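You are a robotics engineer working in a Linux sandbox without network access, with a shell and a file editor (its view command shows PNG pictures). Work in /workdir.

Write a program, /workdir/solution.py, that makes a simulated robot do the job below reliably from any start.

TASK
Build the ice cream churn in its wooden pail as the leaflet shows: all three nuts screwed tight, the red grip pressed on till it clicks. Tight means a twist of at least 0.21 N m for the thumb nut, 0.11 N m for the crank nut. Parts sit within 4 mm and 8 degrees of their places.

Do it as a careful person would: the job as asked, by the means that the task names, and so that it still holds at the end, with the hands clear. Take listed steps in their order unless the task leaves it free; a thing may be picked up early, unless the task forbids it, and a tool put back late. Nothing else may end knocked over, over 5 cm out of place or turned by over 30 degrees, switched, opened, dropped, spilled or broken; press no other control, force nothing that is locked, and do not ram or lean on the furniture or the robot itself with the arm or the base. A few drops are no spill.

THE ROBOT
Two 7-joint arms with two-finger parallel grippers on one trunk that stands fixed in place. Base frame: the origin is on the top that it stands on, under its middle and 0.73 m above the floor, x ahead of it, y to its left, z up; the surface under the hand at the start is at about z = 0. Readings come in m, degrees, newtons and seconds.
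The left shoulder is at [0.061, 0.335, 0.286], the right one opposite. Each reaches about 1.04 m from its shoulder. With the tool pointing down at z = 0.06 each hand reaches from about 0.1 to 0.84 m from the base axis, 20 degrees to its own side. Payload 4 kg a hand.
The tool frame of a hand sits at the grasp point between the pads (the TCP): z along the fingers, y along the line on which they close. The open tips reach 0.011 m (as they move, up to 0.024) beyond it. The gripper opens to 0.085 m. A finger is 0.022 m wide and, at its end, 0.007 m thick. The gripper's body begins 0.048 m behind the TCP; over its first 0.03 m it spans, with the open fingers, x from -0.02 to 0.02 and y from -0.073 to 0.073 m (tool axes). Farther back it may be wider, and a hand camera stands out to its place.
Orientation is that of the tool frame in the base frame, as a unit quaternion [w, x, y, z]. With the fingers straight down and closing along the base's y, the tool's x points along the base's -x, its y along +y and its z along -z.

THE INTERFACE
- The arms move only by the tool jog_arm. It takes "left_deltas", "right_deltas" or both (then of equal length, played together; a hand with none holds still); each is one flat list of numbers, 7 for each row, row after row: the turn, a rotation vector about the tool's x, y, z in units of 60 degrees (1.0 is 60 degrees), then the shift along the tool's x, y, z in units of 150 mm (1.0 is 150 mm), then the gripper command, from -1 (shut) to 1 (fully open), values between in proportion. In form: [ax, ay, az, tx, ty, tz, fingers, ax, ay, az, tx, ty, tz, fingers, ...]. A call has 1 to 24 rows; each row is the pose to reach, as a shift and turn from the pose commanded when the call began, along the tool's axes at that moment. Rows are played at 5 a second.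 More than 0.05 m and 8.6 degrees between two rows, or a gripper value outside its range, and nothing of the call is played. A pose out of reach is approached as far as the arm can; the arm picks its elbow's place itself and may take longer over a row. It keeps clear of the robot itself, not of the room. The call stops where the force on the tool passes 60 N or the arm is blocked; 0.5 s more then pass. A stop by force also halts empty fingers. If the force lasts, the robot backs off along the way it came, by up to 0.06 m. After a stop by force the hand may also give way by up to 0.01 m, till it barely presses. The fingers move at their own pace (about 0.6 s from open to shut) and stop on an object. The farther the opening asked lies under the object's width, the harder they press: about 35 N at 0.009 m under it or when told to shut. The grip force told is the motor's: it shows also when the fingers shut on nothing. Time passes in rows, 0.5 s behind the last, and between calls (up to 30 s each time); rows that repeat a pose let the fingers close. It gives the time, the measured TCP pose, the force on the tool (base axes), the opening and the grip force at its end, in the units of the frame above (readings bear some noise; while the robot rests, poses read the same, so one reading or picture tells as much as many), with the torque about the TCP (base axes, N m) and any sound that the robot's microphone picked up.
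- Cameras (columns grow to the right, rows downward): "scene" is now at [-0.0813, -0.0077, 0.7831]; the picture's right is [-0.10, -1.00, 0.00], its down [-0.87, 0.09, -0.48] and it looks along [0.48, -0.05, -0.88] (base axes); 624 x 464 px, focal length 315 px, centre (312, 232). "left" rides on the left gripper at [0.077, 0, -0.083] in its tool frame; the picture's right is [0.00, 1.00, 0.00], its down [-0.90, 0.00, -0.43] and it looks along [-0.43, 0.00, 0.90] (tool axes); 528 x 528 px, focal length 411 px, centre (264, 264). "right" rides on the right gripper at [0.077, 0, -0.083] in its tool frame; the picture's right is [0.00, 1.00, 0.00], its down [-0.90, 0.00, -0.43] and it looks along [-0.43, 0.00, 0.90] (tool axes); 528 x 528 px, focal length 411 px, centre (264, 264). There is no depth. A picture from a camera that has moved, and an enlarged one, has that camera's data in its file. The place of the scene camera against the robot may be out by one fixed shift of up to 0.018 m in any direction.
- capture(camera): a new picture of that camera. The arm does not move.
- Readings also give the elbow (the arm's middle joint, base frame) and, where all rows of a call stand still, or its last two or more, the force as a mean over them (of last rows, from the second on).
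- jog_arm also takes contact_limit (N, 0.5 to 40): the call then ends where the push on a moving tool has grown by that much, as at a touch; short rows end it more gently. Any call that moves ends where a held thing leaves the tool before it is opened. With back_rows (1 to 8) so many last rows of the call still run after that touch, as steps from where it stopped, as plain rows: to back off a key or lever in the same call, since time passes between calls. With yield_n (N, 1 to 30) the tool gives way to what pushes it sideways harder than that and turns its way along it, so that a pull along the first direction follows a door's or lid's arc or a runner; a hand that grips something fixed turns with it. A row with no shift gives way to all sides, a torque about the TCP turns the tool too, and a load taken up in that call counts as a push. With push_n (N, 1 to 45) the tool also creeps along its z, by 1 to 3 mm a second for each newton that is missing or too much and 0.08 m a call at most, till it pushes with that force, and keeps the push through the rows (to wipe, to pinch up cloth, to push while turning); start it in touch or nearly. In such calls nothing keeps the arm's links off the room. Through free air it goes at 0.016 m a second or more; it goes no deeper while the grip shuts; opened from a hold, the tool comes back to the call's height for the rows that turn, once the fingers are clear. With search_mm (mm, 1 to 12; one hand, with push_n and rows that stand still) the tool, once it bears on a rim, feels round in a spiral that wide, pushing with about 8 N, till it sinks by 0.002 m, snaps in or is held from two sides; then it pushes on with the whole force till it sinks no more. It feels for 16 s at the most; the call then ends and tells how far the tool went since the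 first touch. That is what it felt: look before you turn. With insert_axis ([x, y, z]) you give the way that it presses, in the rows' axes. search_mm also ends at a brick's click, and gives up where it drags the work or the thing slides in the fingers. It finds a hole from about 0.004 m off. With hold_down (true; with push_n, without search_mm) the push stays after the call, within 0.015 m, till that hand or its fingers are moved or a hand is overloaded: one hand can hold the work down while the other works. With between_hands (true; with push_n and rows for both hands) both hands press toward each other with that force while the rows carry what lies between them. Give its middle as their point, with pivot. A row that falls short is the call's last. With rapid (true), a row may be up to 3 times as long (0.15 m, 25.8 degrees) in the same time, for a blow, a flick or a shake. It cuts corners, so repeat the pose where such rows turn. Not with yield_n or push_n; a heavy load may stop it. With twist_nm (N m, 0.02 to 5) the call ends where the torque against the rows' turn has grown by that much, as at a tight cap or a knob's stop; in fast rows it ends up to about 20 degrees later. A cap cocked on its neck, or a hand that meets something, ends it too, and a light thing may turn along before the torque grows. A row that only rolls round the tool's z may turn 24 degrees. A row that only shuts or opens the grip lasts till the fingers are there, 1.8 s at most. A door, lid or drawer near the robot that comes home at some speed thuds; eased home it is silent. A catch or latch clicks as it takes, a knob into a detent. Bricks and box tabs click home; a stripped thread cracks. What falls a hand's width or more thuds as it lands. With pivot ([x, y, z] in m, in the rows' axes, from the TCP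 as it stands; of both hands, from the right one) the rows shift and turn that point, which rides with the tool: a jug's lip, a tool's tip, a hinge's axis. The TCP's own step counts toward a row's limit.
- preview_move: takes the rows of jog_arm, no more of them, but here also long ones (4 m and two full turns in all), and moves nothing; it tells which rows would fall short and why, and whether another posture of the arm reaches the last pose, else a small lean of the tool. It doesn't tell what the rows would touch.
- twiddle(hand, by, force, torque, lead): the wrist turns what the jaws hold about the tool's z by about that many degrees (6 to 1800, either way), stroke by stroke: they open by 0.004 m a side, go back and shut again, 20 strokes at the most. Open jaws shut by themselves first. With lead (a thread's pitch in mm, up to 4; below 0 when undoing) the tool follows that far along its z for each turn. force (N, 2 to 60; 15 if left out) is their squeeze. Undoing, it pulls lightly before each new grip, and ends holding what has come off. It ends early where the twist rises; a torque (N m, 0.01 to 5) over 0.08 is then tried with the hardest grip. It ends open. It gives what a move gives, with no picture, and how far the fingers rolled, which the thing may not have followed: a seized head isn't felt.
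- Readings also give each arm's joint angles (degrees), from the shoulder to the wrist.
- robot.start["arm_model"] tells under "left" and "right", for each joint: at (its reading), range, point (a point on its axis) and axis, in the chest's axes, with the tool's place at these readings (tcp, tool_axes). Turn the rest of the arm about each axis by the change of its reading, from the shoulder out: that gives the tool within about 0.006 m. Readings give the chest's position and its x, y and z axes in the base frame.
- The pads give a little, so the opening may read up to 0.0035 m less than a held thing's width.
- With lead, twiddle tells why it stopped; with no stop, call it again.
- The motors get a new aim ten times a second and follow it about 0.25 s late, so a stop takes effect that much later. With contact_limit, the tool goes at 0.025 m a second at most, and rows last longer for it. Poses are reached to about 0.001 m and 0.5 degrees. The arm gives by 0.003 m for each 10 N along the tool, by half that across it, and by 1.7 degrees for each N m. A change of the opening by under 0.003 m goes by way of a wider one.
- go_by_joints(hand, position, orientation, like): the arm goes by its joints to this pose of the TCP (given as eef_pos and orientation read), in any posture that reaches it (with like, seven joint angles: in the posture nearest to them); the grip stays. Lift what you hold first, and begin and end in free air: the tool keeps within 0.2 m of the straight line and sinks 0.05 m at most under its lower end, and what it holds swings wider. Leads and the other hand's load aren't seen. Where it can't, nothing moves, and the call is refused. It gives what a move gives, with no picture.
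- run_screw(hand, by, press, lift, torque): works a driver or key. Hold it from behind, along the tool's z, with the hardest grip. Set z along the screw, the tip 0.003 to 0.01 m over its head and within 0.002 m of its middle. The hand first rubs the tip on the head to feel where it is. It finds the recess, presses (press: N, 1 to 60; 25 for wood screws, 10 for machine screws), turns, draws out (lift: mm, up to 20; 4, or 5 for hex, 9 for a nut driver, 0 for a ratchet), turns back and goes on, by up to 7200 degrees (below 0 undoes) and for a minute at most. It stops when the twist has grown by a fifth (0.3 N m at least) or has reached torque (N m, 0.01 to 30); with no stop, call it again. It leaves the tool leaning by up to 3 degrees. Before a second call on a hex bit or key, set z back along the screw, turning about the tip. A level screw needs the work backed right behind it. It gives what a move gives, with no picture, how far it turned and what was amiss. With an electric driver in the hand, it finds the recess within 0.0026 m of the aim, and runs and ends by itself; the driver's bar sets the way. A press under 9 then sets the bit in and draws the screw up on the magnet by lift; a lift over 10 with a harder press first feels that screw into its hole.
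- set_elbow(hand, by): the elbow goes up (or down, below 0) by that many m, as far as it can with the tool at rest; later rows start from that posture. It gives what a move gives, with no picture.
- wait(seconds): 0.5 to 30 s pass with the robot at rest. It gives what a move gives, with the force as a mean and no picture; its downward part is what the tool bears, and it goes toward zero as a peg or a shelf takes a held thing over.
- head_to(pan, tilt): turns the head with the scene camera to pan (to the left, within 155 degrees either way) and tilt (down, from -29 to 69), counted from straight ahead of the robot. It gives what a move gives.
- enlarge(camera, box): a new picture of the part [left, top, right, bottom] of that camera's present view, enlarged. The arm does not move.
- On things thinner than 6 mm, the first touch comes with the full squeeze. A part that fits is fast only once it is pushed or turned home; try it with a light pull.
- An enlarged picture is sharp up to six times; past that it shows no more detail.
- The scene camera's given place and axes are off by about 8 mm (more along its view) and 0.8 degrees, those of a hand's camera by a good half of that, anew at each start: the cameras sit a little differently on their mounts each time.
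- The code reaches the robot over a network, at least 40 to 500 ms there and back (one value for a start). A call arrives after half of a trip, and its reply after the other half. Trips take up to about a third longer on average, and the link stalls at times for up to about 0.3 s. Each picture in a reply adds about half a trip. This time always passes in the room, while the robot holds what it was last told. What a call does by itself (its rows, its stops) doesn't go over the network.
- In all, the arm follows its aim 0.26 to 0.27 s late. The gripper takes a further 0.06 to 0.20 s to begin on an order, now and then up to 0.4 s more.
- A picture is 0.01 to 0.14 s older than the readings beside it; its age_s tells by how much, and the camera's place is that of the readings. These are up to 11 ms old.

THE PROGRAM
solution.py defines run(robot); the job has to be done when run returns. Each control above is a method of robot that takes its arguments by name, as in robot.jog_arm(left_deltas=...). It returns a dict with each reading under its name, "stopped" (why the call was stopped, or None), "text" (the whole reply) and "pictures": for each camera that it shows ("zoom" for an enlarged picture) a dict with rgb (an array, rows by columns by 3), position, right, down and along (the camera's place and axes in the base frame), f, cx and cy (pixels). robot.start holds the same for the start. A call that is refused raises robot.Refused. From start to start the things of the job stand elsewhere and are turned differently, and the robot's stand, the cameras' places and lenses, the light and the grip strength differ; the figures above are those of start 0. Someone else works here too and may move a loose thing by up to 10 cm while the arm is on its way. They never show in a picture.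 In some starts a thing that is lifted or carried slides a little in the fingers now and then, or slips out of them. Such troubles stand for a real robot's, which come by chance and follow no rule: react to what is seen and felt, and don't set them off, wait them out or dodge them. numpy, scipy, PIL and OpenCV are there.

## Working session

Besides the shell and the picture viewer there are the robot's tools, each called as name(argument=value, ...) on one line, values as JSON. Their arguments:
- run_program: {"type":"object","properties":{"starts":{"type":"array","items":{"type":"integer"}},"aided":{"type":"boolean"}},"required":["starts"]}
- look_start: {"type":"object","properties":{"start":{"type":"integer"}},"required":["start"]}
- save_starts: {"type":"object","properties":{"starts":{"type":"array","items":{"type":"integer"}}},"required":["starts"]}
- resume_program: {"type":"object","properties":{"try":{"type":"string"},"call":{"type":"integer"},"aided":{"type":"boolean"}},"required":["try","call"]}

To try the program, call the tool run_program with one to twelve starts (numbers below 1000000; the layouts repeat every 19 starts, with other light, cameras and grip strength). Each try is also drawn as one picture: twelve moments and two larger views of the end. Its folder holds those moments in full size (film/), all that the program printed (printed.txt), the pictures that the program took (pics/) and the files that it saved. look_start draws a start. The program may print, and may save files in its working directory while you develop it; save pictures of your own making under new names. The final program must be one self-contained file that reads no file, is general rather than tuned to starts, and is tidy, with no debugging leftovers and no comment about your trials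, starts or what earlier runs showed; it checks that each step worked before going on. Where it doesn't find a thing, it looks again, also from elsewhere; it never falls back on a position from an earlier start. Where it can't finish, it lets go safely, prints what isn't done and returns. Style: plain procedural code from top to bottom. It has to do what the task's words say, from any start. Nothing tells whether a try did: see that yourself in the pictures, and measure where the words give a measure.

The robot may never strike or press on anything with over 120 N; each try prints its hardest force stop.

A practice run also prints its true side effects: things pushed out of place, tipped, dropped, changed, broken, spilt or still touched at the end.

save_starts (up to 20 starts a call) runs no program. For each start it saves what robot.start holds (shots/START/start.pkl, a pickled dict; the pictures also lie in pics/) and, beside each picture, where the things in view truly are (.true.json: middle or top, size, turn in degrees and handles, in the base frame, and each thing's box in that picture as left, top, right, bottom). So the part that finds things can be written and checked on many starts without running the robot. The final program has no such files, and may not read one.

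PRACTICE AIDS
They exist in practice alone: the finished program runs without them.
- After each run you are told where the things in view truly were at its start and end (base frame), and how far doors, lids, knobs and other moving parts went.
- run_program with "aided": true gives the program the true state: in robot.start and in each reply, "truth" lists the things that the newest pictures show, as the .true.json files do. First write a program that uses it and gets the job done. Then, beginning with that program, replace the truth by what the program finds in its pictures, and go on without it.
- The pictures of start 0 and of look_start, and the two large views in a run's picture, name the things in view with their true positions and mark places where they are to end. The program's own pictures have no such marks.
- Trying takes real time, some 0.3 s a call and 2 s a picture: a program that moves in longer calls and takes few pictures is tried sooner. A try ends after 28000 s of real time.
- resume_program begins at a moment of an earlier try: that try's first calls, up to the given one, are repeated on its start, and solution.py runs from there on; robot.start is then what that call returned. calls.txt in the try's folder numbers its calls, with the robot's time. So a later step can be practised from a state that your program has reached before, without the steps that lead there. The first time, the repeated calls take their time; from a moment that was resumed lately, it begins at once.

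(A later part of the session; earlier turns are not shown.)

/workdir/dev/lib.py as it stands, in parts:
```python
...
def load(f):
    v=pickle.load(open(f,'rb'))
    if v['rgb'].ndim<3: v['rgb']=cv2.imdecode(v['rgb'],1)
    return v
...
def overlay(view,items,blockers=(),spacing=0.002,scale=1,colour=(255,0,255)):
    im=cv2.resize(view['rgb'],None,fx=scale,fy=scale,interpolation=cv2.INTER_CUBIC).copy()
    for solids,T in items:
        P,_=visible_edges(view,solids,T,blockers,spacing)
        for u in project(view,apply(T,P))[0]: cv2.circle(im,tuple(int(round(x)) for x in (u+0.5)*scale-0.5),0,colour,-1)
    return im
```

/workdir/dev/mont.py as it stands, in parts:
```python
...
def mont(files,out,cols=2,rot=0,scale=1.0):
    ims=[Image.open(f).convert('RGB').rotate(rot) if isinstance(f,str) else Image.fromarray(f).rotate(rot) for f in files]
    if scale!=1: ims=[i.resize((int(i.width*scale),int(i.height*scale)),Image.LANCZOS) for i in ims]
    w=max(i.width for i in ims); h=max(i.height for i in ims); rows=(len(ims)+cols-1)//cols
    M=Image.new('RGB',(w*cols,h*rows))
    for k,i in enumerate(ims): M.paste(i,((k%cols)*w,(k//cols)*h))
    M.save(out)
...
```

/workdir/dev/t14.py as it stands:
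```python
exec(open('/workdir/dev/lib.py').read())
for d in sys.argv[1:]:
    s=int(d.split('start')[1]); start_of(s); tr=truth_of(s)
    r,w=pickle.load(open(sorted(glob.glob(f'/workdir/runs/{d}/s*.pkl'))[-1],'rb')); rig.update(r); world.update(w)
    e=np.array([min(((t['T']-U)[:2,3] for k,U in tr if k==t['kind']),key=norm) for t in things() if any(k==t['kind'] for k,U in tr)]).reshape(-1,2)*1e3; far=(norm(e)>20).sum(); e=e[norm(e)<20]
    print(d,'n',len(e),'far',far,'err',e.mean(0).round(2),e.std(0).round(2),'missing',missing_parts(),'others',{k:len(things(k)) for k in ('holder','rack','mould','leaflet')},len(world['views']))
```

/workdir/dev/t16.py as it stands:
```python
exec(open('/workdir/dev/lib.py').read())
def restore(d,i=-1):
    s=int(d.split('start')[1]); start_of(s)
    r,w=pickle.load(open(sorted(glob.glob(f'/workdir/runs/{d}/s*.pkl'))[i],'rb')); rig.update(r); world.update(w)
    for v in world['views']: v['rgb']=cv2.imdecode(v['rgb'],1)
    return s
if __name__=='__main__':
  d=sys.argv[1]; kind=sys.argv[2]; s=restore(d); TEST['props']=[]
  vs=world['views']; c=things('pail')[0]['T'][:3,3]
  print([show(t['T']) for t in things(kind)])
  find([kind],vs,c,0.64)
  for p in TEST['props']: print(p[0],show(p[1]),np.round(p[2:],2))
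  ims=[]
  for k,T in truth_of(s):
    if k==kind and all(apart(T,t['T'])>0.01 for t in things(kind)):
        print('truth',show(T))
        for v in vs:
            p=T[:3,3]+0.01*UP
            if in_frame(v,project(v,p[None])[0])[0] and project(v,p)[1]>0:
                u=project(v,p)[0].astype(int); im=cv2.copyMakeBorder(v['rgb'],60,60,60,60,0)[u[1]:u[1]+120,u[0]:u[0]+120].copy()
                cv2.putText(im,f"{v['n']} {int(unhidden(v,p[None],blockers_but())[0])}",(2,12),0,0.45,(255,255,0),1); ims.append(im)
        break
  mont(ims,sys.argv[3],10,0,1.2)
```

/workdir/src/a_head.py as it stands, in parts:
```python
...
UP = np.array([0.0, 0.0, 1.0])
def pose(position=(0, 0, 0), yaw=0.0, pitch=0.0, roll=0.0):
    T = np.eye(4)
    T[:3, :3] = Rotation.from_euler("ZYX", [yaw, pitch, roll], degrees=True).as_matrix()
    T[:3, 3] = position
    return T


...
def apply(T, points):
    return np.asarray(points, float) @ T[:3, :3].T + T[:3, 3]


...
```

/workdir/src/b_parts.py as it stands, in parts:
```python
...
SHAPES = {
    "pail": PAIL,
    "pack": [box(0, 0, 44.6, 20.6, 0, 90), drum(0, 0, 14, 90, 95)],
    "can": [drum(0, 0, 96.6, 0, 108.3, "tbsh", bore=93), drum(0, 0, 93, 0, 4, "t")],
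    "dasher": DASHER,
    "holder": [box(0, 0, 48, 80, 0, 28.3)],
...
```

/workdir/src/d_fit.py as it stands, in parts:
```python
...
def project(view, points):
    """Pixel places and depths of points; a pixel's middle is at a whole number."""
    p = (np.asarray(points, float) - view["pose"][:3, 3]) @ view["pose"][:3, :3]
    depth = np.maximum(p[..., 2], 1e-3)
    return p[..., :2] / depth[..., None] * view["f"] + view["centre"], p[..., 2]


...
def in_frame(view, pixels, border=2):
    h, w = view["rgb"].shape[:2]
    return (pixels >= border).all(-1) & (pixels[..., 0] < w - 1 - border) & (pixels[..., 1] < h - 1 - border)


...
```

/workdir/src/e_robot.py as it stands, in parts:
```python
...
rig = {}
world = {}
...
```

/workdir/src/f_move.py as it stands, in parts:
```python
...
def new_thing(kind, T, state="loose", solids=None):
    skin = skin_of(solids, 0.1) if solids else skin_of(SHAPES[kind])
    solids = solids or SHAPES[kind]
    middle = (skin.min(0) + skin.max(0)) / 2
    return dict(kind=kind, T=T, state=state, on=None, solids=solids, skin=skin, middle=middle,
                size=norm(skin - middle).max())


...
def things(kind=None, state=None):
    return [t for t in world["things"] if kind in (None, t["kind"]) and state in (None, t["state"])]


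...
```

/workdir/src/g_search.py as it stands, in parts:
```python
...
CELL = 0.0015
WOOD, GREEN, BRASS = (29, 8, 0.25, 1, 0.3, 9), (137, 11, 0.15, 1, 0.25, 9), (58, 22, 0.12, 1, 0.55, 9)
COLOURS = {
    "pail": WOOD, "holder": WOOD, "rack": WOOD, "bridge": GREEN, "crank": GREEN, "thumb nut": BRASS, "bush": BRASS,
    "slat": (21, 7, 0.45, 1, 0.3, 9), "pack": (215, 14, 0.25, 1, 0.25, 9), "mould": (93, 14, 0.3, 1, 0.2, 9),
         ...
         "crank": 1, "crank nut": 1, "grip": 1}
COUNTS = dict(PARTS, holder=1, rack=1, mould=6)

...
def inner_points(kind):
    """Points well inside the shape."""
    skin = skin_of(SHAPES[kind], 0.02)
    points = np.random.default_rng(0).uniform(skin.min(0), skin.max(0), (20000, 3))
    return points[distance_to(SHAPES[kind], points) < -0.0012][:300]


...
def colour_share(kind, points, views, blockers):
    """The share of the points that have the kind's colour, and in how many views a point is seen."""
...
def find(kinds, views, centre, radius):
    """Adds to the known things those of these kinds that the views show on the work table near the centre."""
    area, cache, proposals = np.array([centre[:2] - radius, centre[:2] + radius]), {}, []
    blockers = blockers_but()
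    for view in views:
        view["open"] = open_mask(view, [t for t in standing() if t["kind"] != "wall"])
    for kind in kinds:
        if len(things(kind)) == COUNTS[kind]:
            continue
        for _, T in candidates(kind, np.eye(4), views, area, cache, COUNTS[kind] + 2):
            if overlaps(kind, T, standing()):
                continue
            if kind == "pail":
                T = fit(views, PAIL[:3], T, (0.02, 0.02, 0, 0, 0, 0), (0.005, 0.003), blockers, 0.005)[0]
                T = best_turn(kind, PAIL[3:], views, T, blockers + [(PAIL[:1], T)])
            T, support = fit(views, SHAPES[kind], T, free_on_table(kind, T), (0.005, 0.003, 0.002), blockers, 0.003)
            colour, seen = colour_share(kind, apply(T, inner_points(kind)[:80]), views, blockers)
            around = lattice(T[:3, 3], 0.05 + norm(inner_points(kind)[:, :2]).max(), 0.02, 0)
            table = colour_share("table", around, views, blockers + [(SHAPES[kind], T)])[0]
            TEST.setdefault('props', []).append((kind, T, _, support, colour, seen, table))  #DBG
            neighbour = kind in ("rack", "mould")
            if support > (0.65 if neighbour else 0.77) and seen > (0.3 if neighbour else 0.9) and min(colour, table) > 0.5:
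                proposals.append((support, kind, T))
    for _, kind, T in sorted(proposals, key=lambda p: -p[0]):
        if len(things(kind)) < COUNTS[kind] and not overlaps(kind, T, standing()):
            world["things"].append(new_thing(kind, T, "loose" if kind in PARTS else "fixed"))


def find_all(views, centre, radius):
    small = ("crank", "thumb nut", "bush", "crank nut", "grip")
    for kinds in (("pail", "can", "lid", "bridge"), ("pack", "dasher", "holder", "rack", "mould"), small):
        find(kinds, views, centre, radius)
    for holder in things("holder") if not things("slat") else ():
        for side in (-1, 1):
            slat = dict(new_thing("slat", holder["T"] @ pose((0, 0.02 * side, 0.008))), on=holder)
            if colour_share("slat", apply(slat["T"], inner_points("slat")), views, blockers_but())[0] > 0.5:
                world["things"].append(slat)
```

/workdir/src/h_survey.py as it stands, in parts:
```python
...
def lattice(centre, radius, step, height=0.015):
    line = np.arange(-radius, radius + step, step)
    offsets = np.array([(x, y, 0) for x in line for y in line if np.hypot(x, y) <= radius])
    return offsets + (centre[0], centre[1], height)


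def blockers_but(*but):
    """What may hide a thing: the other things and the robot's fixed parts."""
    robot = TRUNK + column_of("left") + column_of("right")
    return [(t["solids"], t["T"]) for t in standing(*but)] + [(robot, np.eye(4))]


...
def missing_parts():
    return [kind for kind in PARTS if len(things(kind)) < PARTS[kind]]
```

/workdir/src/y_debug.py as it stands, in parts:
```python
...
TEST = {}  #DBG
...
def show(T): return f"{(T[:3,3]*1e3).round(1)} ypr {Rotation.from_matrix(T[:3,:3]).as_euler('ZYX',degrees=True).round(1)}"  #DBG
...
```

run_program(starts=[6,9,10,11,14,15,16,17], aided=true)

```text
start 6: the program ran to its end; ended at 81 s after 38 calls; force stops 0; side effects: none; picture: runs/027_start6/film.png
truly, at the start (base frame, m): churn pail middle [0.33, -0.3, 0.089], turned -90.0 degrees; freezer pack middle [0.515, -0.13, 0.048], turned 93.0 degrees; freezer pack middle [0.465, -0.403, 0.048], turned -158.0 degrees; freezer pack middle [0.288, -0.559, 0.048], turned 28.0 degrees; freezer pack middle [0.491, -0.212, 0.048], turned -87.0 degrees; freezer pack middle [0.484, -0.279, 0.048], turned -82.0 degrees; freezer pack middle [0.448, -0.183, 0.048], turned -79.0 degrees; scraper slat middle [0.424, 0.032, 0.054], turned 13.0 degrees; scraper slat middle [0.433, -0.006, 0.054], turned 13.0 degrees; churn can middle [0.305, -0.08, 0.054], turned 151.0 degrees; churn dasher middle [0.574, 0.004, 0.093], turned -56.0 degrees; can lid middle [0.479, -0.613, 0.014], turned 54.0 degrees; churn bridge middle [0.302, -0.462, 0.008], turned -7.0 degrees; bearing bush middle [0.131, -0.037, 0.01], turned -112.0 degrees; churn crank middle [0.163, -0.325, 0.023], turned -141.0 degrees; thumb nut middle [0.408, -0.089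, 0.009], turned 145.0 degrees
truly, at the end (base frame, m): churn pail middle [0.33, -0.3, 0.089], turned -90.0 degrees; freezer pack middle [0.515, -0.13, 0.048], turned 93.0 degrees; freezer pack middle [0.465, -0.403, 0.048], turned -158.0 degrees; freezer pack middle [0.288, -0.559, 0.048], turned 28.0 degrees; freezer pack middle [0.491, -0.212, 0.048], turned -87.0 degrees; freezer pack middle [0.484, -0.279, 0.048], turned -82.0 degrees; freezer pack middle [0.448, -0.183, 0.048], turned -79.0 degrees; scraper slat middle [0.424, 0.032, 0.054], turned 13.0 degrees; scraper slat middle [0.433, -0.006, 0.054], turned 13.0 degrees; churn can middle [0.305, -0.08, 0.054], turned 151.0 degrees; churn dasher middle [0.574, 0.004, 0.093], turned -56.0 degrees; can lid middle [0.479, -0.613, 0.014], turned 54.0 degrees; churn bridge middle [0.302, -0.462, 0.008], turned -7.0 degrees; bearing bush middle [0.131, -0.037, 0.01], turned -112.0 degrees; churn crank middle [0.163, -0.325, 0.023], turned -141.0 degrees; thumb nut middle [0.408, -0.089, 0.009], turned 145.0 degrees

start 9: the program ran to its end; ended at 143 s after 66 calls; force stops 0; side effects: none; picture: runs/027_start9/film.png
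truly, at the start (base frame, m): churn pail middle [0.333, -0.206, 0.089], turned -88.0 degrees; freezer pack middle [0.488, -0.118, 0.048], turned -124.0 degrees; freezer pack middle [0.502, 0.064, 0.048], turned -136.0 degrees; freezer pack middle [0.198, -0.267, 0.048], turned 49.0 degrees; freezer pack middle [0.488, -0.205, 0.048], turned -51.0 degrees; freezer pack middle [0.626, -0.392, 0.048], turned -152.0 degrees; freezer pack middle [0.605, -0.482, 0.048], turned -32.0 degrees; scraper slat middle [0.431, 0.148, 0.054], turned -4.0 degrees; scraper slat middle [0.428, 0.108, 0.054], turned -4.0 degrees; churn can middle [0.342, -0.004, 0.054], turned -85.0 degrees; churn dasher middle [0.465, -0.025, 0.093], turned -90.0 degrees; can lid middle [0.437, -0.53, 0.014], turned -176.0 degrees; churn bridge middle [0.288, -0.382, 0.008], turned -2.0 degrees; bearing bush middle [0.279, 0.103, 0.01], turned -101.0 degrees; churn crank middle [0.258, -0.536, 0.023], turned -99.0 degrees; thumb nut middle [0.183, 0.064, 0.009], turned -84.0 degrees
truly, at the end (base frame, m): churn pail middle [0.333, -0.206, 0.089], turned -88.0 degrees; freezer pack middle [0.488, -0.118, 0.048], turned -124.0 degrees; freezer pack middle [0.502, 0.064, 0.048], turned -136.0 degrees; freezer pack middle [0.198, -0.267, 0.048], turned 49.0 degrees; freezer pack middle [0.488, -0.205, 0.048], turned -51.0 degrees; freezer pack middle [0.626, -0.392, 0.048], turned -152.0 degrees; freezer pack middle [0.605, -0.482, 0.048], turned -32.0 degrees; scraper slat middle [0.431, 0.148, 0.054], turned -4.0 degrees; scraper slat middle [0.428, 0.108, 0.054], turned -4.0 degrees; churn can middle [0.342, -0.004, 0.054], turned -85.0 degrees; churn dasher middle [0.465, -0.025, 0.093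], turned -90.0 degrees; can lid middle [0.437, -0.53, 0.014], turned -176.0 degrees; churn bridge middle [0.288, -0.382, 0.008], turned -2.0 degrees; bearing bush middle [0.279, 0.103, 0.01], turned -101.0 degrees; thumb nut middle [0.183, 0.064, 0.009], turned -84.0 degrees; thumb nut middle [0.321, 0.168, 0.009], turned 24.0 degrees

start 10: the program ran to its end; ended at 80 s after 38 calls; force stops 0; side effects: none; picture: runs/027_start10/film.png
truly, at the start (base frame, m): churn pail middle [0.272, -0.058, 0.089], turned -88.0 degrees; freezer pack middle [0.461, 0.235, 0.048], turned -12.0 degrees; freezer pack middle [0.421, 0.033, 0.048], turned -108.0 degrees; freezer pack middle [0.394, -0.049, 0.048], turned -87.0 degrees; freezer pack middle [0.47, 0.026, 0.048], turned -90.0 degrees; freezer pack middle [0.46, -0.237, 0.048], turned -96.0 degrees; freezer pack middle [0.397, -0.313, 0.048], turned -8.0 degrees; scraper slat middle [0.369, 0.289, 0.054], turned 21.0 degrees; scraper slat middle [0.383, 0.251, 0.054], turned 21.0 degrees; churn can middle [0.209, 0.16, 0.054], turned -90.0 degrees; churn dasher middle [0.358, 0.145, 0.093], turned 130.0 degrees; can lid middle [0.29, -0.337, 0.014], turned -77.0 degrees; churn bridge middle [0.289, -0.211, 0.008], turned 1.0 degrees; bearing bush middle [0.123, -0.056, 0.01], turned 128.0 degrees; churn crank middle [0.165, -0.289, 0.023], turned -33.0 degrees; thumb nut middle [0.3, 0.306, 0.009], turned 87.0 degrees
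truly, at the end (base frame, m): churn pail middle [0.272, -0.058, 0.089], turned -88.0 degrees; freezer pack middle [0.461, 0.235, 0.048], turned -12.0 degrees; freezer pack middle [0.421, 0.033, 0.048], turned -108.0 degrees; freezer pack middle [0.394, -0.049, 0.048], turned -87.0 degrees; freezer pack middle [0.47, 0.026, 0.048], turned -90.0 degrees; freezer pack middle [0.46, -0.237, 0.048], turned -96.0 degrees; freezer pack middle [0.397, -0.313, 0.048], turned -8.0 degrees; scraper slat middle [0.369, 0.289, 0.054], turned 21.0 degrees; scraper slat middle [0.383, 0.251, 0.054], turned 21.0 degrees; churn can middle [0.209, 0.16, 0.054], turned -90.0 degrees; churn dasher middle [0.358, 0.145, 0.093], turned 130.0 degrees; can lid middle [0.29, -0.337, 0.014], turned -77.0 degrees; churn bridge middle [0.289, -0.211, 0.008], turned 1.0 degrees; bearing bush middle [0.123, -0.056, 0.01], turned 128.0 degrees; churn crank middle [0.165, -0.289, 0.023], turned -33.0 degrees; thumb nut middle [0.3, 0.306, 0.009], turned 87.0 degrees

start 11: the program ran to its end; ended at 91 s after 43 calls; force stops 0; side effects: none; picture: runs/027_start11/film.png
truly, at the start (base frame, m): churn pail middle [0.591, -0.399, 0.089], turned -46.0 degrees; freezer pack middle [0.657, -0.574, 0.048], turned -103.0 degrees; freezer pack middle [0.759, -0.352, 0.048], turned -109.0 degrees; freezer pack middle [0.448, -0.547, 0.048], turned 141.0 degrees; freezer pack middle [0.509, -0.046, 0.048], turned 42.0 degrees; freezer pack middle [0.717, -0.279, 0.048], turned -55.0 degrees; freezer pack middle [0.835, -0.422, 0.048], turned 84.0 degrees; scraper slat middle [0.459, -0.091, 0.054], turned 47.0 degrees; scraper slat middle [0.488, -0.118, 0.054],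 turned 47.0 degrees; churn can middle [0.467, -0.253, 0.054], turned -145.0 degrees; churn dasher middle [0.555, -0.176, 0.093], turned -43.0 degrees; can lid middle [0.716, -0.653, 0.014], turned -140.0 degrees; churn bridge middle [0.593, -0.742, 0.008], turned 105.0 degrees; bearing bush middle [0.431, -0.461, 0.01], turned -92.0 degrees; churn crank middle [0.848, -0.549, 0.023], turned 140.0 degrees; thumb nut middle [0.403, -0.023, 0.009], turned -20.0 degrees
truly, at the end (base frame, m): churn pail middle [0.591, -0.399, 0.089], turned -46.0 degrees; freezer pack middle [0.657, -0.574, 0.048], turned -103.0 degrees; freezer pack middle [0.759, -0.352, 0.048], turned -109.0 degrees; freezer pack middle [0.448, -0.547, 0.048], turned 141.0 degrees; freezer pack middle [0.509, -0.046, 0.048], turned 42.0 degrees; freezer pack middle [0.717, -0.279, 0.048], turned -55.0 degrees; freezer pack middle [0.835, -0.422, 0.048], turned 84.0 degrees; scraper slat middle [0.459, -0.091, 0.054], turned 47.0 degrees; scraper slat middle [0.488, -0.118, 0.054], turned 47.0 degrees; churn can middle [0.467, -0.253, 0.054], turned -145.0 degrees; churn dasher middle [0.555, -0.176, 0.093], turned -43.0 degrees; can lid middle [0.716, -0.653, 0.014], turned -140.0 degrees; churn bridge middle [0.593, -0.742, 0.008], turned 105.0 degrees; bearing bush middle [0.431, -0.461, 0.01], turned -92.0 degrees; churn crank middle [0.848, -0.549, 0.023], turned 140.0 degrees; thumb nut middle [0.403, -0.023, 0.009], turned -20.0 degrees

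start 14: the program ran to its end; ended at 74 s after 35 calls; force stops 0; side effects: none; picture: runs/027_start14/film.png
truly, at the start (base frame, m): churn pail middle [0.33, 0.0, 0.089], turned -90.0 degrees; freezer pack middle [0.322, 0.254, 0.048], turned -52.0 degrees; freezer pack middle [0.46, -0.012, 0.048], turned -83.0 degrees; freezer pack middle [0.509, -0.073, 0.048], turned -108.0 degrees; freezer pack middle [0.345, 0.155, 0.048], turned 85.0 degrees; freezer pack middle [0.172, 0.09, 0.048], turned 133.0 degrees; freezer pack middle [0.468, -0.156, 0.048], turned 99.0 degrees; scraper slat middle [0.454, 0.32, 0.054], turned 8.0 degrees; scraper slat middle [0.459, 0.28, 0.054], turned 8.0 degrees; churn can middle [0.202, 0.231, 0.054], turned -97.0 degrees; churn dasher middle [0.464, 0.18, 0.093], turned -98.0 degrees; can lid middle [0.372, -0.302, 0.014], turned -104.0 degrees; churn bridge middle [0.147, -0.139, 0.008], turned -69.0 degrees; bearing bush middle [0.335, 0.386, 0.01], turned 21.0 degrees; churn crank middle [0.502, -0.361, 0.023], turned 91.0 degrees; thumb nut middle [0.273, 0.34, 0.009], turned 79.0 degrees
truly, at the end (base frame, m): churn pail middle [0.33, 0.0, 0.089], turned -90.0 degrees; freezer pack middle [0.322, 0.254, 0.048], turned -52.0 degrees; freezer pack middle [0.46, -0.012, 0.048], turned -83.0 degrees; freezer pack middle [0.509, -0.073, 0.048], turned -108.0 degrees; freezer pack middle [0.345, 0.155, 0.048], turned 85.0 degrees; freezer pack middle [0.172, 0.09, 0.048], turned 133.0 degrees; freezer pack middle [0.468, -0.156, 0.048], turned 99.0 degrees; scraper slat middle [0.454, 0.32, 0.054], turned 8.0 degrees; scraper slat middle [0.459, 0.28, 0.054], turned 8.0 degrees; churn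 can middle [0.202, 0.231, 0.054], turned -97.0 degrees; churn dasher middle [0.464, 0.18, 0.093], turned -98.0 degrees; can lid middle [0.372, -0.302, 0.014], turned -104.0 degrees; churn bridge middle [0.147, -0.139, 0.008], turned -69.0 degrees; bearing bush middle [0.335, 0.386, 0.01], turned 21.0 degrees; churn crank middle [0.502, -0.361, 0.023], turned 91.0 degrees; thumb nut middle [0.273, 0.34, 0.009], turned 79.0 degrees

start 15: the program ran to its end; ended at 69 s after 36 calls; force stops 0; side effects: none; picture: runs/027_start15/film.png
truly, at the start (base frame, m): churn pail middle [0.272, -0.257, 0.089], turned -91.0 degrees; freezer pack middle [0.403, -0.245, 0.048], turned 116.0 degrees; freezer pack middle [0.412, -0.471, 0.048], turned 27.0 degrees; freezer pack middle [0.459, -0.386, 0.048], turned 157.0 degrees; freezer pack middle [0.439, -0.187, 0.048], turned -2.0 degrees; freezer pack middle [0.445, -0.31, 0.048], turned -48.0 degrees; freezer pack middle [0.539, -0.534, 0.048], turned -103.0 degrees; scraper slat middle [0.248, 0.107, 0.054], turned 14.0 degrees; scraper slat middle [0.258, 0.068, 0.054], turned 14.0 degrees; churn can middle [0.081, -0.117, 0.054], turned -7.0 degrees; churn dasher middle [0.403, -0.076, 0.093], turned -83.0 degrees; can lid middle [0.309, -0.598, 0.014], turned -88.0 degrees; churn bridge middle [0.3, -0.41, 0.008], turned 0.0 degrees; bearing bush middle [0.399, 0.024, 0.01], turned 18.0 degrees; thumb nut middle [0.462, 0.111, 0.009], turned 4.0 degrees; thumb nut middle [0.114, 0.099, 0.009], turned -91.0 degrees
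truly, at the end (base frame, m): churn pail middle [0.272, -0.257, 0.089], turned -91.0 degrees; freezer pack middle [0.403, -0.245, 0.048], turned 116.0 degrees; freezer pack middle [0.412, -0.471, 0.048], turned 27.0 degrees; freezer pack middle [0.459, -0.386, 0.048], turned 157.0 degrees; freezer pack middle [0.439, -0.187, 0.048], turned -2.0 degrees; freezer pack middle [0.445, -0.31, 0.048], turned -48.0 degrees; freezer pack middle [0.539, -0.534, 0.048], turned -103.0 degrees; scraper slat middle [0.248, 0.107, 0.054], turned 14.0 degrees; scraper slat middle [0.258, 0.068, 0.054], turned 14.0 degrees; churn can middle [0.081, -0.117, 0.054], turned -7.0 degrees; churn dasher middle [0.403, -0.076, 0.093], turned -83.0 degrees; can lid middle [0.309, -0.598, 0.014], turned -88.0 degrees; churn bridge middle [0.3, -0.41, 0.008], turned 0.0 degrees; bearing bush middle [0.399, 0.024, 0.01], turned 18.0 degrees; thumb nut middle [0.462, 0.111, 0.009], turned 4.0 degrees; thumb nut middle [0.114, 0.099, 0.009], turned -91.0 degrees

start 16: the program ran to its end; ended at 72 s after 38 calls; force stops 0; side effects: none; picture: runs/027_start16/film.png
truly, at the start (base frame, m): churn pail middle [0.336, -0.105, 0.089], turned -91.0 degrees; freezer pack middle [0.462, -0.143, 0.048], turned -106.0 degrees; freezer pack middle [0.185, -0.03, 0.048], turned 24.0 degrees; freezer pack middle [0.325, 0.146, 0.048], turned -6.0 degrees; freezer pack middle [0.485, -0.032, 0.048], turned 44.0 degrees; freezer pack middle [0.508, -0.104, 0.048], turned -93.0 degrees; freezer pack middle [0.529, -0.366, 0.048], turned 176.0 degrees; scraper slat middle [0.402, 0.203, 0.054], turned 27.0 degrees; scraper slat middle [0.42, 0.167, 0.054], turned 27.0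 degrees; churn can middle [0.21, 0.103, 0.054], turned -73.0 degrees; churn dasher middle [0.465, 0.075, 0.093], turned -90.0 degrees; can lid middle [0.38, -0.384, 0.014], turned -59.0 degrees; churn bridge middle [0.35, -0.26, 0.008], turned 0.0 degrees; bearing bush middle [0.255, 0.212, 0.01], turned 64.0 degrees; churn crank middle [0.187, -0.42, 0.023], turned -113.0 degrees; thumb nut middle [0.174, 0.219, 0.009], turned 142.0 degrees
truly, at the end (base frame, m): churn pail middle [0.336, -0.105, 0.089], turned -91.0 degrees; freezer pack middle [0.462, -0.143, 0.048], turned -106.0 degrees; freezer pack middle [0.185, -0.03, 0.048], turned 24.0 degrees; freezer pack middle [0.325, 0.146, 0.048], turned -6.0 degrees; freezer pack middle [0.485, -0.032, 0.048], turned 44.0 degrees; freezer pack middle [0.508, -0.104, 0.048], turned -93.0 degrees; freezer pack middle [0.529, -0.366, 0.048], turned 176.0 degrees; scraper slat middle [0.402, 0.203, 0.054], turned 27.0 degrees; scraper slat middle [0.42, 0.167, 0.054], turned 27.0 degrees; churn can middle [0.21, 0.103, 0.054], turned -73.0 degrees; churn dasher middle [0.465, 0.075, 0.093], turned -90.0 degrees; can lid middle [0.38, -0.384, 0.014], turned -59.0 degrees; churn bridge middle [0.35, -0.26, 0.008], turned 0.0 degrees; bearing bush middle [0.255, 0.212, 0.01], turned 64.0 degrees; churn crank middle [0.187, -0.42, 0.023], turned -113.0 degrees; thumb nut middle [0.174, 0.219, 0.009], turned 142.0 degrees

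start 17: the program ran to its end; ended at 84 s after 41 calls; force stops 0; side effects: none; picture: runs/027_start17/film.png
truly, at the start (base frame, m): churn pail middle [0.229, -0.123, 0.089], turned 180.0 degrees; freezer pack middle [0.163, 0.043, 0.048], turned -37.0 degrees; freezer pack middle [0.383, 0.026, 0.048], turned 17.0 degrees; freezer pack middle [0.501, -0.252, 0.048], turned 84.0 degrees; freezer pack middle [0.457, -0.098, 0.048], turned -57.0 degrees; freezer pack middle [0.508, -0.033, 0.048], turned -105.0 degrees; freezer pack middle [0.446, -0.183, 0.048], turned -34.0 degrees; scraper slat middle [0.529, 0.217, 0.054], turned -20.0 degrees; scraper slat middle [0.515, 0.179, 0.054], turned -20.0 degrees; churn can middle [0.325, 0.14, 0.054], turned -88.0 degrees; churn dasher middle [0.473, 0.065, 0.093], turned 3.0 degrees; can lid middle [0.433, -0.399, 0.014], turned -21.0 degrees; churn bridge middle [0.35, -0.26, 0.008], turned 0.0 degrees; bearing bush middle [0.444, 0.227, 0.01], turned 101.0 degrees; churn crank middle [0.282, -0.451, 0.023], turned 13.0 degrees; thumb nut middle [0.105, 0.249, 0.009], turned -77.0 degrees
truly, at the end (base frame, m): churn pail middle [0.229, -0.123, 0.089], turned 180.0 degrees; freezer pack middle [0.163, 0.043, 0.048], turned -37.0 degrees; freezer pack middle [0.383, 0.026, 0.048], turned 17.0 degrees; freezer pack middle [0.501, -0.252, 0.048], turned 84.0 degrees; freezer pack middle [0.457, -0.098, 0.048], turned -57.0 degrees; freezer pack middle [0.508, -0.033, 0.048], turned -105.0 degrees; freezer pack middle [0.446, -0.183, 0.048], turned -34.0 degrees; scraper slat middle [0.529, 0.217, 0.054], turned -20.0 degrees; scraper slat middle [0.515, 0.179, 0.054], turned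 -20.0 degrees; churn can middle [0.325, 0.14, 0.054], turned -88.0 degrees; churn dasher middle [0.473, 0.065, 0.093], turned 3.0 degrees; can lid middle [0.433, -0.399, 0.014], turned -21.0 degrees; churn bridge middle [0.35, -0.26, 0.008], turned 0.0 degrees; bearing bush middle [0.444, 0.227, 0.01], turned 101.0 degrees; churn crank middle [0.282, -0.451, 0.023], turned 13.0 degrees; thumb nut middle [0.105, 0.249, 0.009], turned -77.0 degrees
```

```bash
cd /workdir; python3 dev/t14.py $(cd runs; ls -d 027_*) 2>/dev/null; grep -h -E "TROUBLE|<" runs/027_*/log.txt | cut -c1-220 | head; grep -v leg runs/027_start9/log.txt | head -8
```

```text
027_start10 n 16 far 1 err [0.25 1.11] [0.38 0.29] missing [] others {'holder': 1, 'rack': 1, 'mould': 4, 'leaflet': 1} 14
027_start11 n 16 far 1 err [-0.3  -0.24] [0.56 0.39] missing [] others {'holder': 1, 'rack': 1, 'mould': 5, 'leaflet': 1} 18
027_start14 n 16 far 1 err [0.2 1.6] [0.33 0.29] missing [] others {'holder': 1, 'rack': 1, 'mould': 4, 'leaflet': 1} 14
027_start15 n 16 far 0 err [-0.09 -0.19] [0.34 0.37] missing [] others {'holder': 1, 'rack': 1, 'mould': 4, 'leaflet': 1} 14
027_start16 n 16 far 1 err [1.36 0.37] [0.27 0.31] missing [] others {'holder': 1, 'rack': 1, 'mould': 3, 'leaflet': 1} 14
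027_start17 n 16 far 1 err [-0.46  0.  ] [0.31 0.37] missing [] others {'holder': 1, 'rack': 0, 'mould': 4, 'leaflet': 1} 14
027_start6 n 16 far 1 err [-0.14 -0.35] [0.37 0.38] missing [] others {'holder': 1, 'rack': 0, 'mould': 5, 'leaflet': 1} 14
027_start9 n 14 far 1 err [-0.41 -1.32] [0.29 0.31] missing ['slat'] others {'holder': 1, 'rack': 0, 'mould': 6, 'leaflet': 1} 26
[66 142s] TROUBLE not found: slat
[15 25s] mount right [-0.   -3.86 -1.95] [0.031 0.162 0.515] 173 0.00027
[36 66s] mount right [-0.1  -3.42 -5.46] [-0.004  0.131  0.189] 614 0.00035
[36 66s] mount change right [-0.47  0.16  0.18] [0.036 0.051 0.001] 84 0.95
[36 66s] leaflet [ 0.5378 -0.1301] -0.5 0.397 144
[66 142s] TROUBLE not found: slat
[66 142s] pail [ 332.7 -207.1    0. ] ypr [-88.   0.   0.]
[66 142s] bridge [ 287.6 -383.3    0. ] ypr [177.9   0.    0. ]
[66 142s] lid [ 436.2 -531.6    0. ] ypr [-0.  0.  0.]
```

```bash
cd /workdir; cat > dev/t18.py <<'EOF'
exec(open('/workdir/dev/t16.py').read().split("if __name__")[0])
ims=[]
for d in sys.argv[1:]:
    s=restore(d); TEST['props']=[]; vs=world['views']; c=things('pail')[0]['T'][:3,3]
    h=things('holder')[0]; print(d,'holder',show(h['T']),rig['grey'])
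    for side in (-1,1): print(colour_share('slat',apply(h['T']@pose((0,0.02*side,0.008)),inner_points('slat')),vs,blockers_but(*things('slat'))))
    find(['rack','mould'],vs,c,0.64)
    for p in TEST['props']:
        if p[0]=='rack': print(p[0],show(p[1]),np.round(p[2:],2))
    tr=[t for f in glob.glob(f'/workdir/shots/{s%19}/pics/*.true.json') for t in json.load(open(f))['things'] if 'rack' in t['name'] or 'stick' in t['name']]
    print([(t['name'],t['centre'],t['yaw']) for t in tr][:2])
    p=h['T'][:3,3]+0.05*UP
    V=sorted([v for v in vs if in_frame(v,project(v,p[None])[0],40)[0] and project(v,p)[1]>0],key=lambda v:project(v,p)[1])[:3]
    ims+=[overlay(v,[(t['solids'],t['T']) for t in things() if t['kind'] in('holder','rack','mould','slat')]) for v in V]
mont(ims,'view/a.png',3,0,0.9)
EOF
python3 dev/t18.py 027_start9 027_start6
```

```text
027_start9 holder [475.  276.3   0. ] ypr [179.6   0.    0. ] {'right': array([121., 123., 129.])}
(0.0, 3.3033333333333332)
(0.0, 5.503333333333333)
rack [ -95.3 -427.8    0. ] ypr [89.9  0.   0. ] [0.35 0.42 1.   1.96 0.53]
rack [-116.   -38.9    0. ] ypr [132.5   0.    0. ] [0.34 0.2  0.95 0.28 0.43]
rack [ -95.7 -573.3    0. ] ypr [89.9  0.   0. ] [0.33 0.43 1.   1.32 0.48]
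[]
027_start6 holder [428.8  12.9   0. ] ypr [13.2  0.   0. ] {'right': array([141., 140., 143.])}
(0.9999566078186035, 2.7)
(0.9961971640586853, 2.33)
rack [  50.9 -747.7    0. ] ypr [-0.2  0.   0. ] [0.3  0.46 0.5  1.   0.85]
rack [ -67.2 -640.9    0. ] ypr [90.1  0.   0. ] [0.29 0.34 0.96 0.98 0.87]
rack [ -67.3 -618.7    0. ] ypr [90.2  0.   0. ] [0.28 0.3  0.96 0.99 0.92]
[]
```

View /workdir/view/a.png

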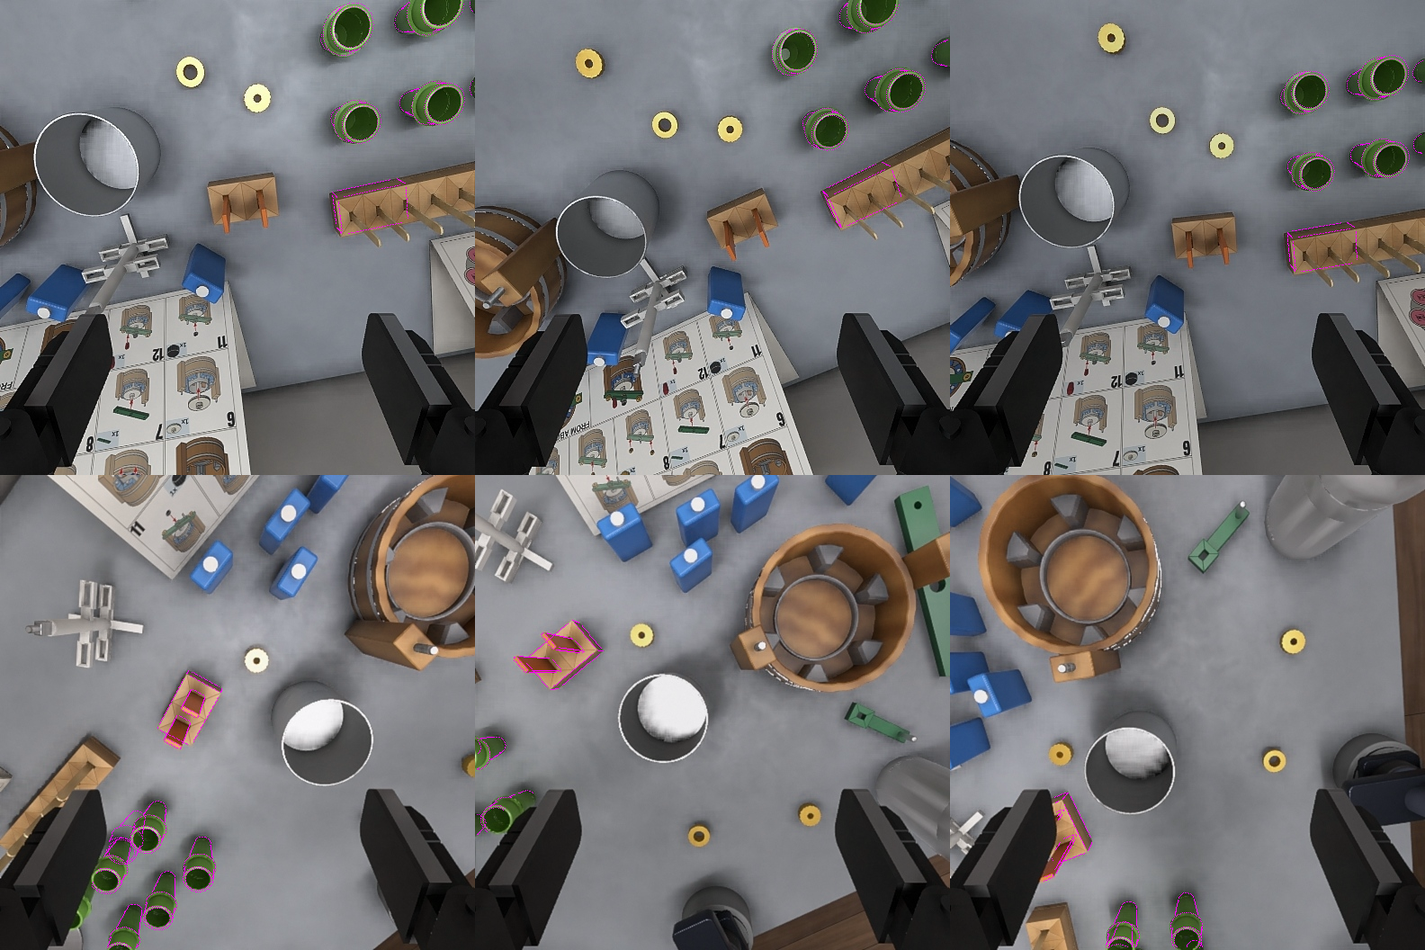

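```bash
cd /workdir; python3 - <<'EOF'
p='src/g_search.py'; s=open(p).read()
s=s.replace('''"pail": WOOD, "holder": WOOD, "rack": WOOD, "bridge"''','''"pail": (29, 8, 0.25, 1, 0.3, 9), "holder": WOOD, "rack": WOOD, "bridge"''')
s=s.replace('WOOD, GREEN, BRASS = (29, 8, 0.25, 1, 0.3, 9),','WOOD, GREEN, BRASS = (29, 8, 0.25, 1, 0.85, 9),')
s=s.replace('''            around = lattice(''','''            if kind == "holder":
                slats = np.vstack([apply(T @ slot, inner_points("slat")[:40]) for slot in HOLDER_SLOTS])
                colour = colour_share("slat", slats, views, blockers + [(SHAPES[kind], T)])[0]
            around = lattice(''')
s=s.replace('''            if support > (0.65 if neighbour else 0.77) and seen > (0.3 if neighbour else 0.9) and min(colour, table) > 0.5:
''','''            if support > (0.62 if neighbour else 0.77) and seen > (0.3 if neighbour else 0.9) and colour > (0.4 if neighbour else 0.5) and table > 0.5:
''')
a=s.index('    for holder in things("holder") if')
s=s[:a]+'''    for holder in things("holder") if not things("slat") else ():
        world["things"] += [dict(new_thing("slat", holder["T"] @ slot), on=holder) for slot in HOLDER_SLOTS]


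'''
s=s.replace('''COUNTS = dict(''','''HOLDER_SLOTS = (pose((0, -0.02, 0.008)), pose((0, 0.02, 0.008)))
COUNTS = dict(''')
open(p,'w').write(s)
EOF
cat > dev/t19.py <<'EOF'
"re-run find_all on saved surveys, store in states/N.pkl"
exec(open('/workdir/dev/t16.py').read().split("if __name__")[0])
def say(*a): pass
os.makedirs('/workdir/states',exist_ok=True)
for d in sys.argv[1:]:
    s=restore(d); TEST['props']=[]; vs=world['views']; c=things('pail')[0]['T'][:3,3]; t0=time.time()
    fixed=things('leaflet')+things('wall'); world['things']=things('pail')
    find_all(vs,c,0.6); world['things']+=fixed
    print(d,'missing',missing_parts(),{k:len(things(k)) for k in ('holder','rack','mould','leaflet')},round(time.time()-t0),[(p[0],np.round(p[3:],2).tolist()) for k in ('rack','holder') for p in sorted([p for p in TEST['props'] if p[0]==k],key=lambda p:-p[3])[:1]],flush=True)
    pickle.dump(({k:v for k,v in rig.items() if k not in ('robot','shapes','lens')},dict(world,views=[])),open(f'/workdir/states/{s%19}.pkl','wb'))
EOF
(python3 dev/t19.py 026_start{0,1,2,3,4,5,7,8,12} > /tmp/a.txt &  python3 dev/t19.py 026_start18 027_start{6,9,10,11,14,15,16,17} > /tmp/b.txt; wait); cat /tmp/a.txt /tmp/b.txt
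```

```text
026_start0 missing [] {'holder': 1, 'rack': 1, 'mould': 4, 'leaflet': 1} 20 [('rack', [0.92, 0.78, 1.42, 0.78]), ('holder', [0.94, 1.0, 3.85, 0.91])]
026_start1 missing [] {'holder': 1, 'rack': 1, 'mould': 4, 'leaflet': 1} 21 [('rack', [0.9, 0.77, 1.75, 0.76]), ('holder', [0.91, 1.0, 4.2, 0.95])]
026_start2 missing [] {'holder': 1, 'rack': 1, 'mould': 4, 'leaflet': 2} 19 [('rack', [0.91, 0.72, 2.38, 0.84]), ('holder', [0.93, 1.0, 5.39, 0.89])]
026_start3 missing [] {'holder': 1, 'rack': 1, 'mould': 4, 'leaflet': 1} 21 [('rack', [0.9, 0.71, 1.79, 0.81]), ('holder', [0.83, 0.98, 4.86, 0.71])]
026_start4 missing [] {'holder': 1, 'rack': 1, 'mould': 2, 'leaflet': 1} 20 [('rack', [0.95, 0.77, 3.25, 0.65]), ('holder', [0.84, 1.0, 4.74, 0.96])]
026_start5 missing [] {'holder': 1, 'rack': 1, 'mould': 4, 'leaflet': 1} 24 [('rack', [0.87, 0.82, 1.78, 0.83]), ('holder', [0.9, 1.0, 5.4, 0.93])]
026_start7 missing [] {'holder': 1, 'rack': 1, 'mould': 6, 'leaflet': 1} 31 [('rack', [0.83, 0.85, 2.24, 0.76]), ('holder', [0.9, 1.0, 13.3, 0.91])]
026_start8 missing [] {'holder': 1, 'rack': 0, 'mould': 4, 'leaflet': 1} 19 [('rack', [0.57, 0.4, 1.54, 0.78]), ('holder', [0.91, 1.0, 5.19, 0.95])]
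026_start12 missing [] {'holder': 1, 'rack': 1, 'mould': 2, 'leaflet': 1} 20 [('rack', [0.92, 0.82, 1.45, 0.83]), ('holder', [0.87, 0.99, 5.58, 0.89])]
026_start18 missing [] {'holder': 1, 'rack': 1, 'mould': 6, 'leaflet': 1} 35 [('rack', [0.71, 0.77, 2.74, 0.87]), ('holder', [0.94, 0.99, 13.35, 0.94])]
027_start6 missing [] {'holder': 1, 'rack': 1, 'mould': 4, 'leaflet': 1} 20 [('rack', [0.68, 0.63, 0.76, 0.84]), ('holder', [0.93, 1.0, 4.65, 0.96])]
027_start9 missing [] {'holder': 1, 'rack': 1, 'mould': 4, 'leaflet': 1} 33 [('rack', [0.88, 0.72, 5.36, 0.83]), ('holder', [0.95, 0.99, 14.49, 0.91])]
027_start10 missing [] {'holder': 1, 'rack': 1, 'mould': 4, 'leaflet': 1} 21 [('rack', [0.92, 0.7, 2.0, 0.77]), ('holder', [0.92, 0.99, 4.24, 0.84])]
027_start11 missing [] {'holder': 1, 'rack': 1, 'mould': 5, 'leaflet': 1} 24 [('rack', [0.91, 0.63, 1.81, 0.78]), ('holder', [0.92, 1.0, 4.81, 0.85])]
027_start14 missing [] {'holder': 1, 'rack': 1, 'mould': 6, 'leaflet': 1} 18 [('rack', [0.92, 0.75, 1.04, 0.78]), ('holder', [0.94, 1.0, 3.16, 0.92])]
027_start15 missing [] {'holder': 1, 'rack': 1, 'mould': 5, 'leaflet': 1} 19 [('rack', [0.98, 0.75, 0.89, 0.87]), ('holder', [0.91, 0.99, 3.38, 0.98])]
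027_start16 missing [] {'holder': 1, 'rack': 1, 'mould': 3, 'leaflet': 1} 19 [('rack', [0.93, 0.67, 1.5, 0.77]), ('holder', [0.94, 0.99, 3.8, 0.87])]
027_start17 missing [] {'holder': 1, 'rack': 1, 'mould': 5, 'leaflet': 1} 17 [('rack', [0.98, 0.91, 0.56, 0.8]), ('holder', [0.91, 1.0, 2.2, 0.94])]
```

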